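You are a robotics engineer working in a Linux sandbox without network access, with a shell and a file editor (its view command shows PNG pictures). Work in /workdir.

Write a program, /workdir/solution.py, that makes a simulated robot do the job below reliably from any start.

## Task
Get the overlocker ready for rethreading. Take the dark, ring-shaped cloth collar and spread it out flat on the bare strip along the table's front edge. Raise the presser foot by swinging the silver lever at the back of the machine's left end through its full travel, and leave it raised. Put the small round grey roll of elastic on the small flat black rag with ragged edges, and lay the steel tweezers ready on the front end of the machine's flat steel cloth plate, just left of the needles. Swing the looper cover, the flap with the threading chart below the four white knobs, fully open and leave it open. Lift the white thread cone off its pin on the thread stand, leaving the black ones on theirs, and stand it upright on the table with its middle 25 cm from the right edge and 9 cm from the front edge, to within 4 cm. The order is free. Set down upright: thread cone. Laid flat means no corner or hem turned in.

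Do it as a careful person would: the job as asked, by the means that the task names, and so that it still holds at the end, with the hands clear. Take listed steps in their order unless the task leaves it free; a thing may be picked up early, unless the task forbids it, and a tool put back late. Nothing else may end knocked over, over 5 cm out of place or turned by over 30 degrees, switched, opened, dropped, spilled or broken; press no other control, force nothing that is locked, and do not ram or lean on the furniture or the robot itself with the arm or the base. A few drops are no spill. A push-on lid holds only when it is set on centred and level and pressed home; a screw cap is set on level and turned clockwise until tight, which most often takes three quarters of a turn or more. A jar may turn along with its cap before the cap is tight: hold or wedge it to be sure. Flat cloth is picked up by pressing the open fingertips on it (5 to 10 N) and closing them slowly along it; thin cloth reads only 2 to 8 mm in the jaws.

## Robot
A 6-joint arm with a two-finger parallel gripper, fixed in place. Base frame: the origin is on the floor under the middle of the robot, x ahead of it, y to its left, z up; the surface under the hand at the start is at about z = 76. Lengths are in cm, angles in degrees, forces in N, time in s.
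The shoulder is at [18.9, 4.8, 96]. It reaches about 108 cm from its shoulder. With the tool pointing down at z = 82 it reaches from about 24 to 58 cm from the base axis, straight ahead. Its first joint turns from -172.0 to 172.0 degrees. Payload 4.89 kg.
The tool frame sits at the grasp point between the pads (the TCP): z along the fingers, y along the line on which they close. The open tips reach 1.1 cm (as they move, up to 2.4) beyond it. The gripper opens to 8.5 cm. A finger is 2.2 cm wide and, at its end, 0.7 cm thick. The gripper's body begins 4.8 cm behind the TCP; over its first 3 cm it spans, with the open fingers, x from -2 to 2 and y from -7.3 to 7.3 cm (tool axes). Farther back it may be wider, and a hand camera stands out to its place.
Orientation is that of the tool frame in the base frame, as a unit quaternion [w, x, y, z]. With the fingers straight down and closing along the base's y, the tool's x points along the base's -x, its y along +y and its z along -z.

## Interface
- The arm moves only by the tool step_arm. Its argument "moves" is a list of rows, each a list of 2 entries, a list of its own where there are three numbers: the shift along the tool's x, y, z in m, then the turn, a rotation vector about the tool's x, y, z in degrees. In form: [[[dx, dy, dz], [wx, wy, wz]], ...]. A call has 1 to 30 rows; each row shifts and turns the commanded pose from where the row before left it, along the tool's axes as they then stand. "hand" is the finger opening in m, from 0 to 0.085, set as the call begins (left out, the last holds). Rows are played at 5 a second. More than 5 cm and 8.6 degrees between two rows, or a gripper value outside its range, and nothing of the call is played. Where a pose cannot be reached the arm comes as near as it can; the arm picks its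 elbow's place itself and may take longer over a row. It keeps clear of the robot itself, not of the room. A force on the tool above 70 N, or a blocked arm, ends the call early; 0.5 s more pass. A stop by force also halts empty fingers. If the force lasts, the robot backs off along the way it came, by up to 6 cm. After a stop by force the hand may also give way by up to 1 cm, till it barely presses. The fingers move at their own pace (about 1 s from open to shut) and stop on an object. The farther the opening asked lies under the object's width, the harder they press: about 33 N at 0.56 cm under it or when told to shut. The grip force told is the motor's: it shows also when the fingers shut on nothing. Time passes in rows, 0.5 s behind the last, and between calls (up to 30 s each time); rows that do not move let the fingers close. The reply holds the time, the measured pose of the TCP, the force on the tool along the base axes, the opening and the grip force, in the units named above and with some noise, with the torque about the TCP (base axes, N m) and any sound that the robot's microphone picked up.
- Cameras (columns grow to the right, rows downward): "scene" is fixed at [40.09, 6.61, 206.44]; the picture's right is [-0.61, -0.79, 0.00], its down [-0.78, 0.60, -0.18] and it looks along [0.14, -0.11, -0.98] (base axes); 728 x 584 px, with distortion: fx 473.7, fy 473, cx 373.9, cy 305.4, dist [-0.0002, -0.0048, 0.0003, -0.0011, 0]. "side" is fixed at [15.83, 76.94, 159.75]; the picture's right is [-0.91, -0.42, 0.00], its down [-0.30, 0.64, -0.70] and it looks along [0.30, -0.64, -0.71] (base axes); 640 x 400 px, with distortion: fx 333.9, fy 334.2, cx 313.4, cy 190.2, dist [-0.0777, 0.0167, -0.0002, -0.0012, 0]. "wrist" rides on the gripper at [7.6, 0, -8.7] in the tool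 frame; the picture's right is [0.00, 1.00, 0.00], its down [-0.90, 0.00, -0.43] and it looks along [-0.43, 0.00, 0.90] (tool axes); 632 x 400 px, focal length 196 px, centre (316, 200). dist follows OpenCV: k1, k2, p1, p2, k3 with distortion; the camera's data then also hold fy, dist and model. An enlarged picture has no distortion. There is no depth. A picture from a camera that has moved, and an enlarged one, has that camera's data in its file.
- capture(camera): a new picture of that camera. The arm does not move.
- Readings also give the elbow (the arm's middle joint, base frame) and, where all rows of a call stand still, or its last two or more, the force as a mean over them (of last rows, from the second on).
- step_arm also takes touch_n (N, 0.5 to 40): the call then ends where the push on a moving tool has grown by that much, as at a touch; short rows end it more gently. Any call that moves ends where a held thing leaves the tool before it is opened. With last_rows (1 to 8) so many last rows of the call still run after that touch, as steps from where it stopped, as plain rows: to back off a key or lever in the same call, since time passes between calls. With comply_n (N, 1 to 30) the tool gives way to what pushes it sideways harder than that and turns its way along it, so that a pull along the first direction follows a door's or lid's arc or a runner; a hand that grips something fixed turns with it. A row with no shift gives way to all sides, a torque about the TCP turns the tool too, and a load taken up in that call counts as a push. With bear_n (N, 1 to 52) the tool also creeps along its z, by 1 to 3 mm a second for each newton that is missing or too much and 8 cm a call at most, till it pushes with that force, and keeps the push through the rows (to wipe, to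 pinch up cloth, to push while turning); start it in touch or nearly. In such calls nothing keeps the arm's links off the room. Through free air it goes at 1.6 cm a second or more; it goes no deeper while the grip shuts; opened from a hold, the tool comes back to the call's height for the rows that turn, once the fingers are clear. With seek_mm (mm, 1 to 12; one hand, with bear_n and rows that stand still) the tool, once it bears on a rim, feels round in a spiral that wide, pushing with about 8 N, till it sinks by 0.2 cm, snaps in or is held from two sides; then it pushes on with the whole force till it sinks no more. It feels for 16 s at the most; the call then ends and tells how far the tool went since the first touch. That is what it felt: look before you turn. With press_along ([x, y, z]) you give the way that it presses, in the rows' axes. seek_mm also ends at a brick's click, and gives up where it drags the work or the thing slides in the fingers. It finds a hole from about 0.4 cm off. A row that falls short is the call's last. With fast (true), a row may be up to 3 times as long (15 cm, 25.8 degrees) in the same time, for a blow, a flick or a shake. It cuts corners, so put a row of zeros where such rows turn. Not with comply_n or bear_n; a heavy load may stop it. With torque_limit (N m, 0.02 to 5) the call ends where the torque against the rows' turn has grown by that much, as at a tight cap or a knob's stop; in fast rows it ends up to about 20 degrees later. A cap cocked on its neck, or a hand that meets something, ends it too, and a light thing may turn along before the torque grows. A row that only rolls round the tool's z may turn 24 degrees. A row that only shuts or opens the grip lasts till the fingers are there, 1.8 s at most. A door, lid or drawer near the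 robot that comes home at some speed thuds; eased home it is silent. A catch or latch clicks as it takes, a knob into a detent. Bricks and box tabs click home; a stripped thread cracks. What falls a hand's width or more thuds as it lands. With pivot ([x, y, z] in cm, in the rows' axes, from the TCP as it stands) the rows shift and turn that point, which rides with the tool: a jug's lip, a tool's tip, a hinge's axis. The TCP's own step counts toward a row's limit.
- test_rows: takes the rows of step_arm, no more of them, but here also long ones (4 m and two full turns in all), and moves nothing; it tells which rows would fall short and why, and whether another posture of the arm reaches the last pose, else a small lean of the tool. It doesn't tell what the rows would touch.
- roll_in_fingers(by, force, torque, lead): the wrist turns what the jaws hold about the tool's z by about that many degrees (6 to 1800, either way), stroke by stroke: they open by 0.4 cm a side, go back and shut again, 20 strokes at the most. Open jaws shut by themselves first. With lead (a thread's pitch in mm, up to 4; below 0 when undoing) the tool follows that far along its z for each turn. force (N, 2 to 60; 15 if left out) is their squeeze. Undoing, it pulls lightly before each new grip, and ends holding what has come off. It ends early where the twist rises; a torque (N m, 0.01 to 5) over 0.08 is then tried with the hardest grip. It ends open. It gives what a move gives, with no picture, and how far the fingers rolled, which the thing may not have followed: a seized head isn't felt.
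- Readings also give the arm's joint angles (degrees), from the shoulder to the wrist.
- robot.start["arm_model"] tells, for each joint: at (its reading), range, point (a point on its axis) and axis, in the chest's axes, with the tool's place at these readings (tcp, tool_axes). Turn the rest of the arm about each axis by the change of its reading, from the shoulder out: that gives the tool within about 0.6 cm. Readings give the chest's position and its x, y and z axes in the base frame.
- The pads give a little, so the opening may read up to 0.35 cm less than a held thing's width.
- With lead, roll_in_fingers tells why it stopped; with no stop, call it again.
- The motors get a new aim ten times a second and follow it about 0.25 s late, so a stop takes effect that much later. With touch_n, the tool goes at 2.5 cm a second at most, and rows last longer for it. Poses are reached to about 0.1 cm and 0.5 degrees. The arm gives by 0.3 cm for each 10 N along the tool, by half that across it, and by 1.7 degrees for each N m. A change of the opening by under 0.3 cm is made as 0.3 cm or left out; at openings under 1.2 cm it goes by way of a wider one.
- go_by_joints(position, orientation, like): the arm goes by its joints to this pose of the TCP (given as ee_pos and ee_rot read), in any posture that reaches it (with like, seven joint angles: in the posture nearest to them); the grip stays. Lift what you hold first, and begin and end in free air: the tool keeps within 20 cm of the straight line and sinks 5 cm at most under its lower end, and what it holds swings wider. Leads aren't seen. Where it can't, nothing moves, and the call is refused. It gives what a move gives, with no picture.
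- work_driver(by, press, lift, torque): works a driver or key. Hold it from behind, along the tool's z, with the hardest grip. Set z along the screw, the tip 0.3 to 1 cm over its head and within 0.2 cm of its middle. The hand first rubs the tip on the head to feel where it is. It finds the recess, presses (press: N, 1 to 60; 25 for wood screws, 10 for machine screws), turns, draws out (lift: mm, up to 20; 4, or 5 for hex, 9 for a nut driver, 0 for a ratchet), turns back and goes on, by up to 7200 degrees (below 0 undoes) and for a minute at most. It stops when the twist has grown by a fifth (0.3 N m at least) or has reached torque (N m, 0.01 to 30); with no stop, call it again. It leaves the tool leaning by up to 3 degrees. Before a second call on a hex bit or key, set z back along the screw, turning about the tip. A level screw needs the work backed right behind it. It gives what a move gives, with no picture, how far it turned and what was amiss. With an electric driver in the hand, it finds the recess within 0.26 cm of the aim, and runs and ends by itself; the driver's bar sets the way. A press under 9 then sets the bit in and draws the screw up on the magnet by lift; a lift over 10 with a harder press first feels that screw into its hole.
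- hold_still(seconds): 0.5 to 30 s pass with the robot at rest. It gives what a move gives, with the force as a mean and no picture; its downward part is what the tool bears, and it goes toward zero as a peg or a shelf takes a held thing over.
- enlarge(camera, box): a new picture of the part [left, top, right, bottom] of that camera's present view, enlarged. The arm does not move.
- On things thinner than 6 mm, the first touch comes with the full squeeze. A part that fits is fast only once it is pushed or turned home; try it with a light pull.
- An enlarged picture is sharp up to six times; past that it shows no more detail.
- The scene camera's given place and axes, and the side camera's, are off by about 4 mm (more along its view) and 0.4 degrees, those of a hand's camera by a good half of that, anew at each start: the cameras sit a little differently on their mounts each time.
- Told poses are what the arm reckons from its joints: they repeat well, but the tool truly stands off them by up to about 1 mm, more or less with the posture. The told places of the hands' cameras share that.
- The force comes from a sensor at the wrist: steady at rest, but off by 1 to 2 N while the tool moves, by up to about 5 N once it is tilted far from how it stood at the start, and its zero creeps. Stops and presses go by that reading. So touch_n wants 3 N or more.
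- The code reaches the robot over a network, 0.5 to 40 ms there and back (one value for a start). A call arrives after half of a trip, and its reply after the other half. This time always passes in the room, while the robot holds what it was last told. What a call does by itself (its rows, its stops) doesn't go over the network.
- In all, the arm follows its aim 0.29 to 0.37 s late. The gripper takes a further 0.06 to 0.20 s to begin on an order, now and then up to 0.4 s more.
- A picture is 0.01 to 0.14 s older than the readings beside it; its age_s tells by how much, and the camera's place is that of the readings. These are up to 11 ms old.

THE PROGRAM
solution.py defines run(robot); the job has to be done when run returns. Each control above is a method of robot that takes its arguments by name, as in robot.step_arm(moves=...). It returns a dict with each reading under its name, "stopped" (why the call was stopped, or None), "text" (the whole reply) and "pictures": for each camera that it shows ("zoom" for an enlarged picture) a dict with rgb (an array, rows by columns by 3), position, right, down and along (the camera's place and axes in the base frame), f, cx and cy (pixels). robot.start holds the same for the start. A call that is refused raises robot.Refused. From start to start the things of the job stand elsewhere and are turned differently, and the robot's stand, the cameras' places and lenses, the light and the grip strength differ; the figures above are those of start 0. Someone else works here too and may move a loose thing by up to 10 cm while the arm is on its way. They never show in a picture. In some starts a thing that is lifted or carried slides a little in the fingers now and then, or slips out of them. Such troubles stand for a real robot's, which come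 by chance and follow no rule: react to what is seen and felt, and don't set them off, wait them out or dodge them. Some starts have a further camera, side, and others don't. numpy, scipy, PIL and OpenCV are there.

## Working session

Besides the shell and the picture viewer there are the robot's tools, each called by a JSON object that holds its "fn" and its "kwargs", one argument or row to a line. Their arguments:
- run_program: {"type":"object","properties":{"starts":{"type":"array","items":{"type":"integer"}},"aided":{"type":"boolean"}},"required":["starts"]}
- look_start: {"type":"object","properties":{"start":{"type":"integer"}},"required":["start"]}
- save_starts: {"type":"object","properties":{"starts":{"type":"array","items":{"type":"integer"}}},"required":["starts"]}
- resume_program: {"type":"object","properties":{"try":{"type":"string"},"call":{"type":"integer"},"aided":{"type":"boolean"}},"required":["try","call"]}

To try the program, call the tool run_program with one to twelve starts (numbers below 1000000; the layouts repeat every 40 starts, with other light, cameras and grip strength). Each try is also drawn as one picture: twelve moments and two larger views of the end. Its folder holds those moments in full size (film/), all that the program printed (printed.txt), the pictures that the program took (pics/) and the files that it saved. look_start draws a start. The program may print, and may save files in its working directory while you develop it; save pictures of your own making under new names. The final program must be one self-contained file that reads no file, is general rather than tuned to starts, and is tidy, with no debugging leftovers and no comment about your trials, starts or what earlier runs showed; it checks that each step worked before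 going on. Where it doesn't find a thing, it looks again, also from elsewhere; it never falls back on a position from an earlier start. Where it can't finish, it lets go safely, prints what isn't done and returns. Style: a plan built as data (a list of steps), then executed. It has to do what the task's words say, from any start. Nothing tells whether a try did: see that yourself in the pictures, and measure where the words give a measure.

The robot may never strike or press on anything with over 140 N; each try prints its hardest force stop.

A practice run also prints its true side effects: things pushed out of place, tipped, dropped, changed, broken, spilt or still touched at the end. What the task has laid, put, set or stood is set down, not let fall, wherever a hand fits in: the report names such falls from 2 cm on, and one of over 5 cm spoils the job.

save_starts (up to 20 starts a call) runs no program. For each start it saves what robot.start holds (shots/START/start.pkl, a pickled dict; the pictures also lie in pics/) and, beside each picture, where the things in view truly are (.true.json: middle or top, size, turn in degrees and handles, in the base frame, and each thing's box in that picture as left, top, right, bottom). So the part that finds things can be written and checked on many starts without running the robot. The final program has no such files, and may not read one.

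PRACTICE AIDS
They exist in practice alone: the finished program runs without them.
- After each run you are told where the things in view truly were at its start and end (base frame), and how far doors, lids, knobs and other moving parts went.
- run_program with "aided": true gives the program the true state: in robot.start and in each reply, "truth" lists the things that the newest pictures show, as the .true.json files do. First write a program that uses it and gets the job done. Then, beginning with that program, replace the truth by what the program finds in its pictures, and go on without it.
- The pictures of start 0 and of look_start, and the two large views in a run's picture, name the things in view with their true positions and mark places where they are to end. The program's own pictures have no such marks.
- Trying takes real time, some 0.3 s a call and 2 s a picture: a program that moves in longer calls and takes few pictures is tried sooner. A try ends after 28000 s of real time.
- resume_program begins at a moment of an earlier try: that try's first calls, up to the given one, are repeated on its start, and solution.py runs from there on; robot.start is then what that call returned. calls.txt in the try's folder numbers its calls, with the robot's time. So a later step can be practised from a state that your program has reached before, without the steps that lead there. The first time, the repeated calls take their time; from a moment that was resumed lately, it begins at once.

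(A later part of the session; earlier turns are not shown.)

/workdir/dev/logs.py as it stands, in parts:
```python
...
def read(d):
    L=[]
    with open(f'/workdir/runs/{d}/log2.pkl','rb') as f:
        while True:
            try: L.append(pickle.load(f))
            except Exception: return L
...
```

View /workdir/dev/m.png

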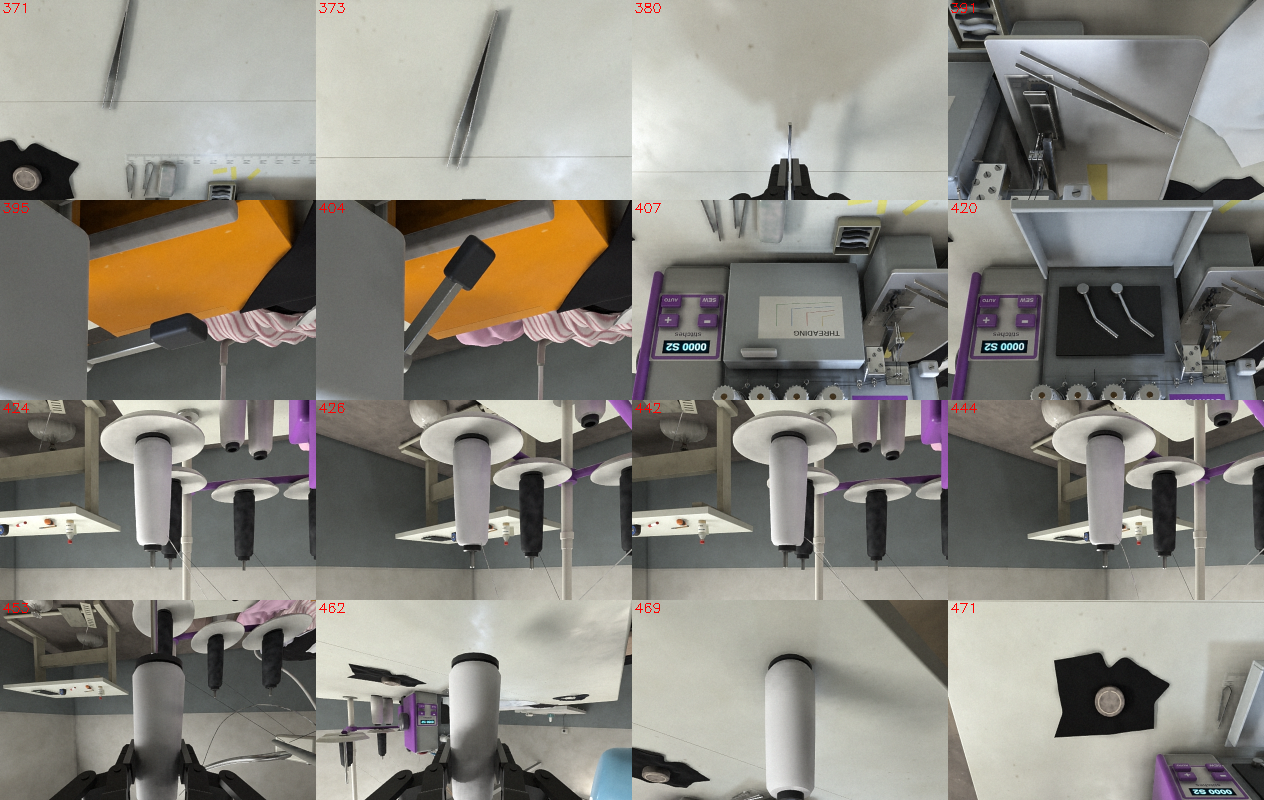

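```bash
cd /workdir/runs; for d in 06[2-9]_* 070_*; do printf "%s %s | %s\n" $d "$(md5sum < $d/solution.py | cut -c1-6)" "$(tail -1 $d/printed.txt | cut -c1-90)"; done; md5sum ../solution.py | cut -c1-6; python -c "import ast;ast.parse(open('/workdir/solution.py').read());print('ok')"; grep -c "open(" ../solution.py; grep -n "open(" ../solution.py | head
```

```text
062_start640 059e7d | All done.
062_start641 059e7d | All done.
062_start643 059e7d | All done.
062_start645 059e7d | All done.
062_start647 059e7d | All done.
062_start654 059e7d | All done.
062_start658 059e7d | All done.
062_start661 059e7d | All done.
062_start666 059e7d | All done.
062_start674 059e7d | All done.
063_start682 059e7d | All done.
063_start684 059e7d | All done.
063_start686 059e7d | All done.
063_start689 059e7d | All done.
063_start692 059e7d | All done.
063_start695 059e7d | All done.
063_start700 059e7d | All done.
063_start708 059e7d | All done.
063_start715 059e7d | All done.
063_start719 059e7d | All done.
064_start728 f6ffdb | All done.
064_start730 f6ffdb | All done.
064_start731 f6ffdb | All done.
064_start733 f6ffdb | All done.
064_start736 f6ffdb | All done.
064_start737 f6ffdb | All done.
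064_start739 f6ffdb | All done.
064_start742 f6ffdb | All done.
064_start743 f6ffdb | All done.
064_start744 f6ffdb | All done.
065_start731 770cda | stopped in row 7: the held thing left the tool; the commanded pose is now the measured one
066_start745 f6ffdb | All done.
066_start747 f6ffdb | All done.
066_start749 f6ffdb | All done.
066_start750 f6ffdb | All done.
066_start751 f6ffdb | All done.
066_start752 f6ffdb | All done.
066_start753 f6ffdb | Not done: spread the collar flat on the front strip
066_start756 f6ffdb | All done.
066_start757 f6ffdb | All done.
066_start758 f6ffdb | All done.
067_start753 90331c | <run_path>.Trouble: stopped in row 2: the held thing left the tool; the commanded pose is 
068_start753 cbff9e | IndexError: list index out of range
069_start753 85ed79 | area 128 spread 156 U 4.4
070_start763 0037ac | All done.
070_start767 0037ac | All done.
070_start772 0037ac | All done.
070_start779 0037ac | All done.
070_start781 0037ac | All done.
070_start793 0037ac | All done.
070_start794 0037ac | All done.
070_start795 0037ac | All done.
070_start799 0037ac | All done.
070_start804 0037ac | All done.
0037ac
ok
1
1217:def cover_is_open(job):
```

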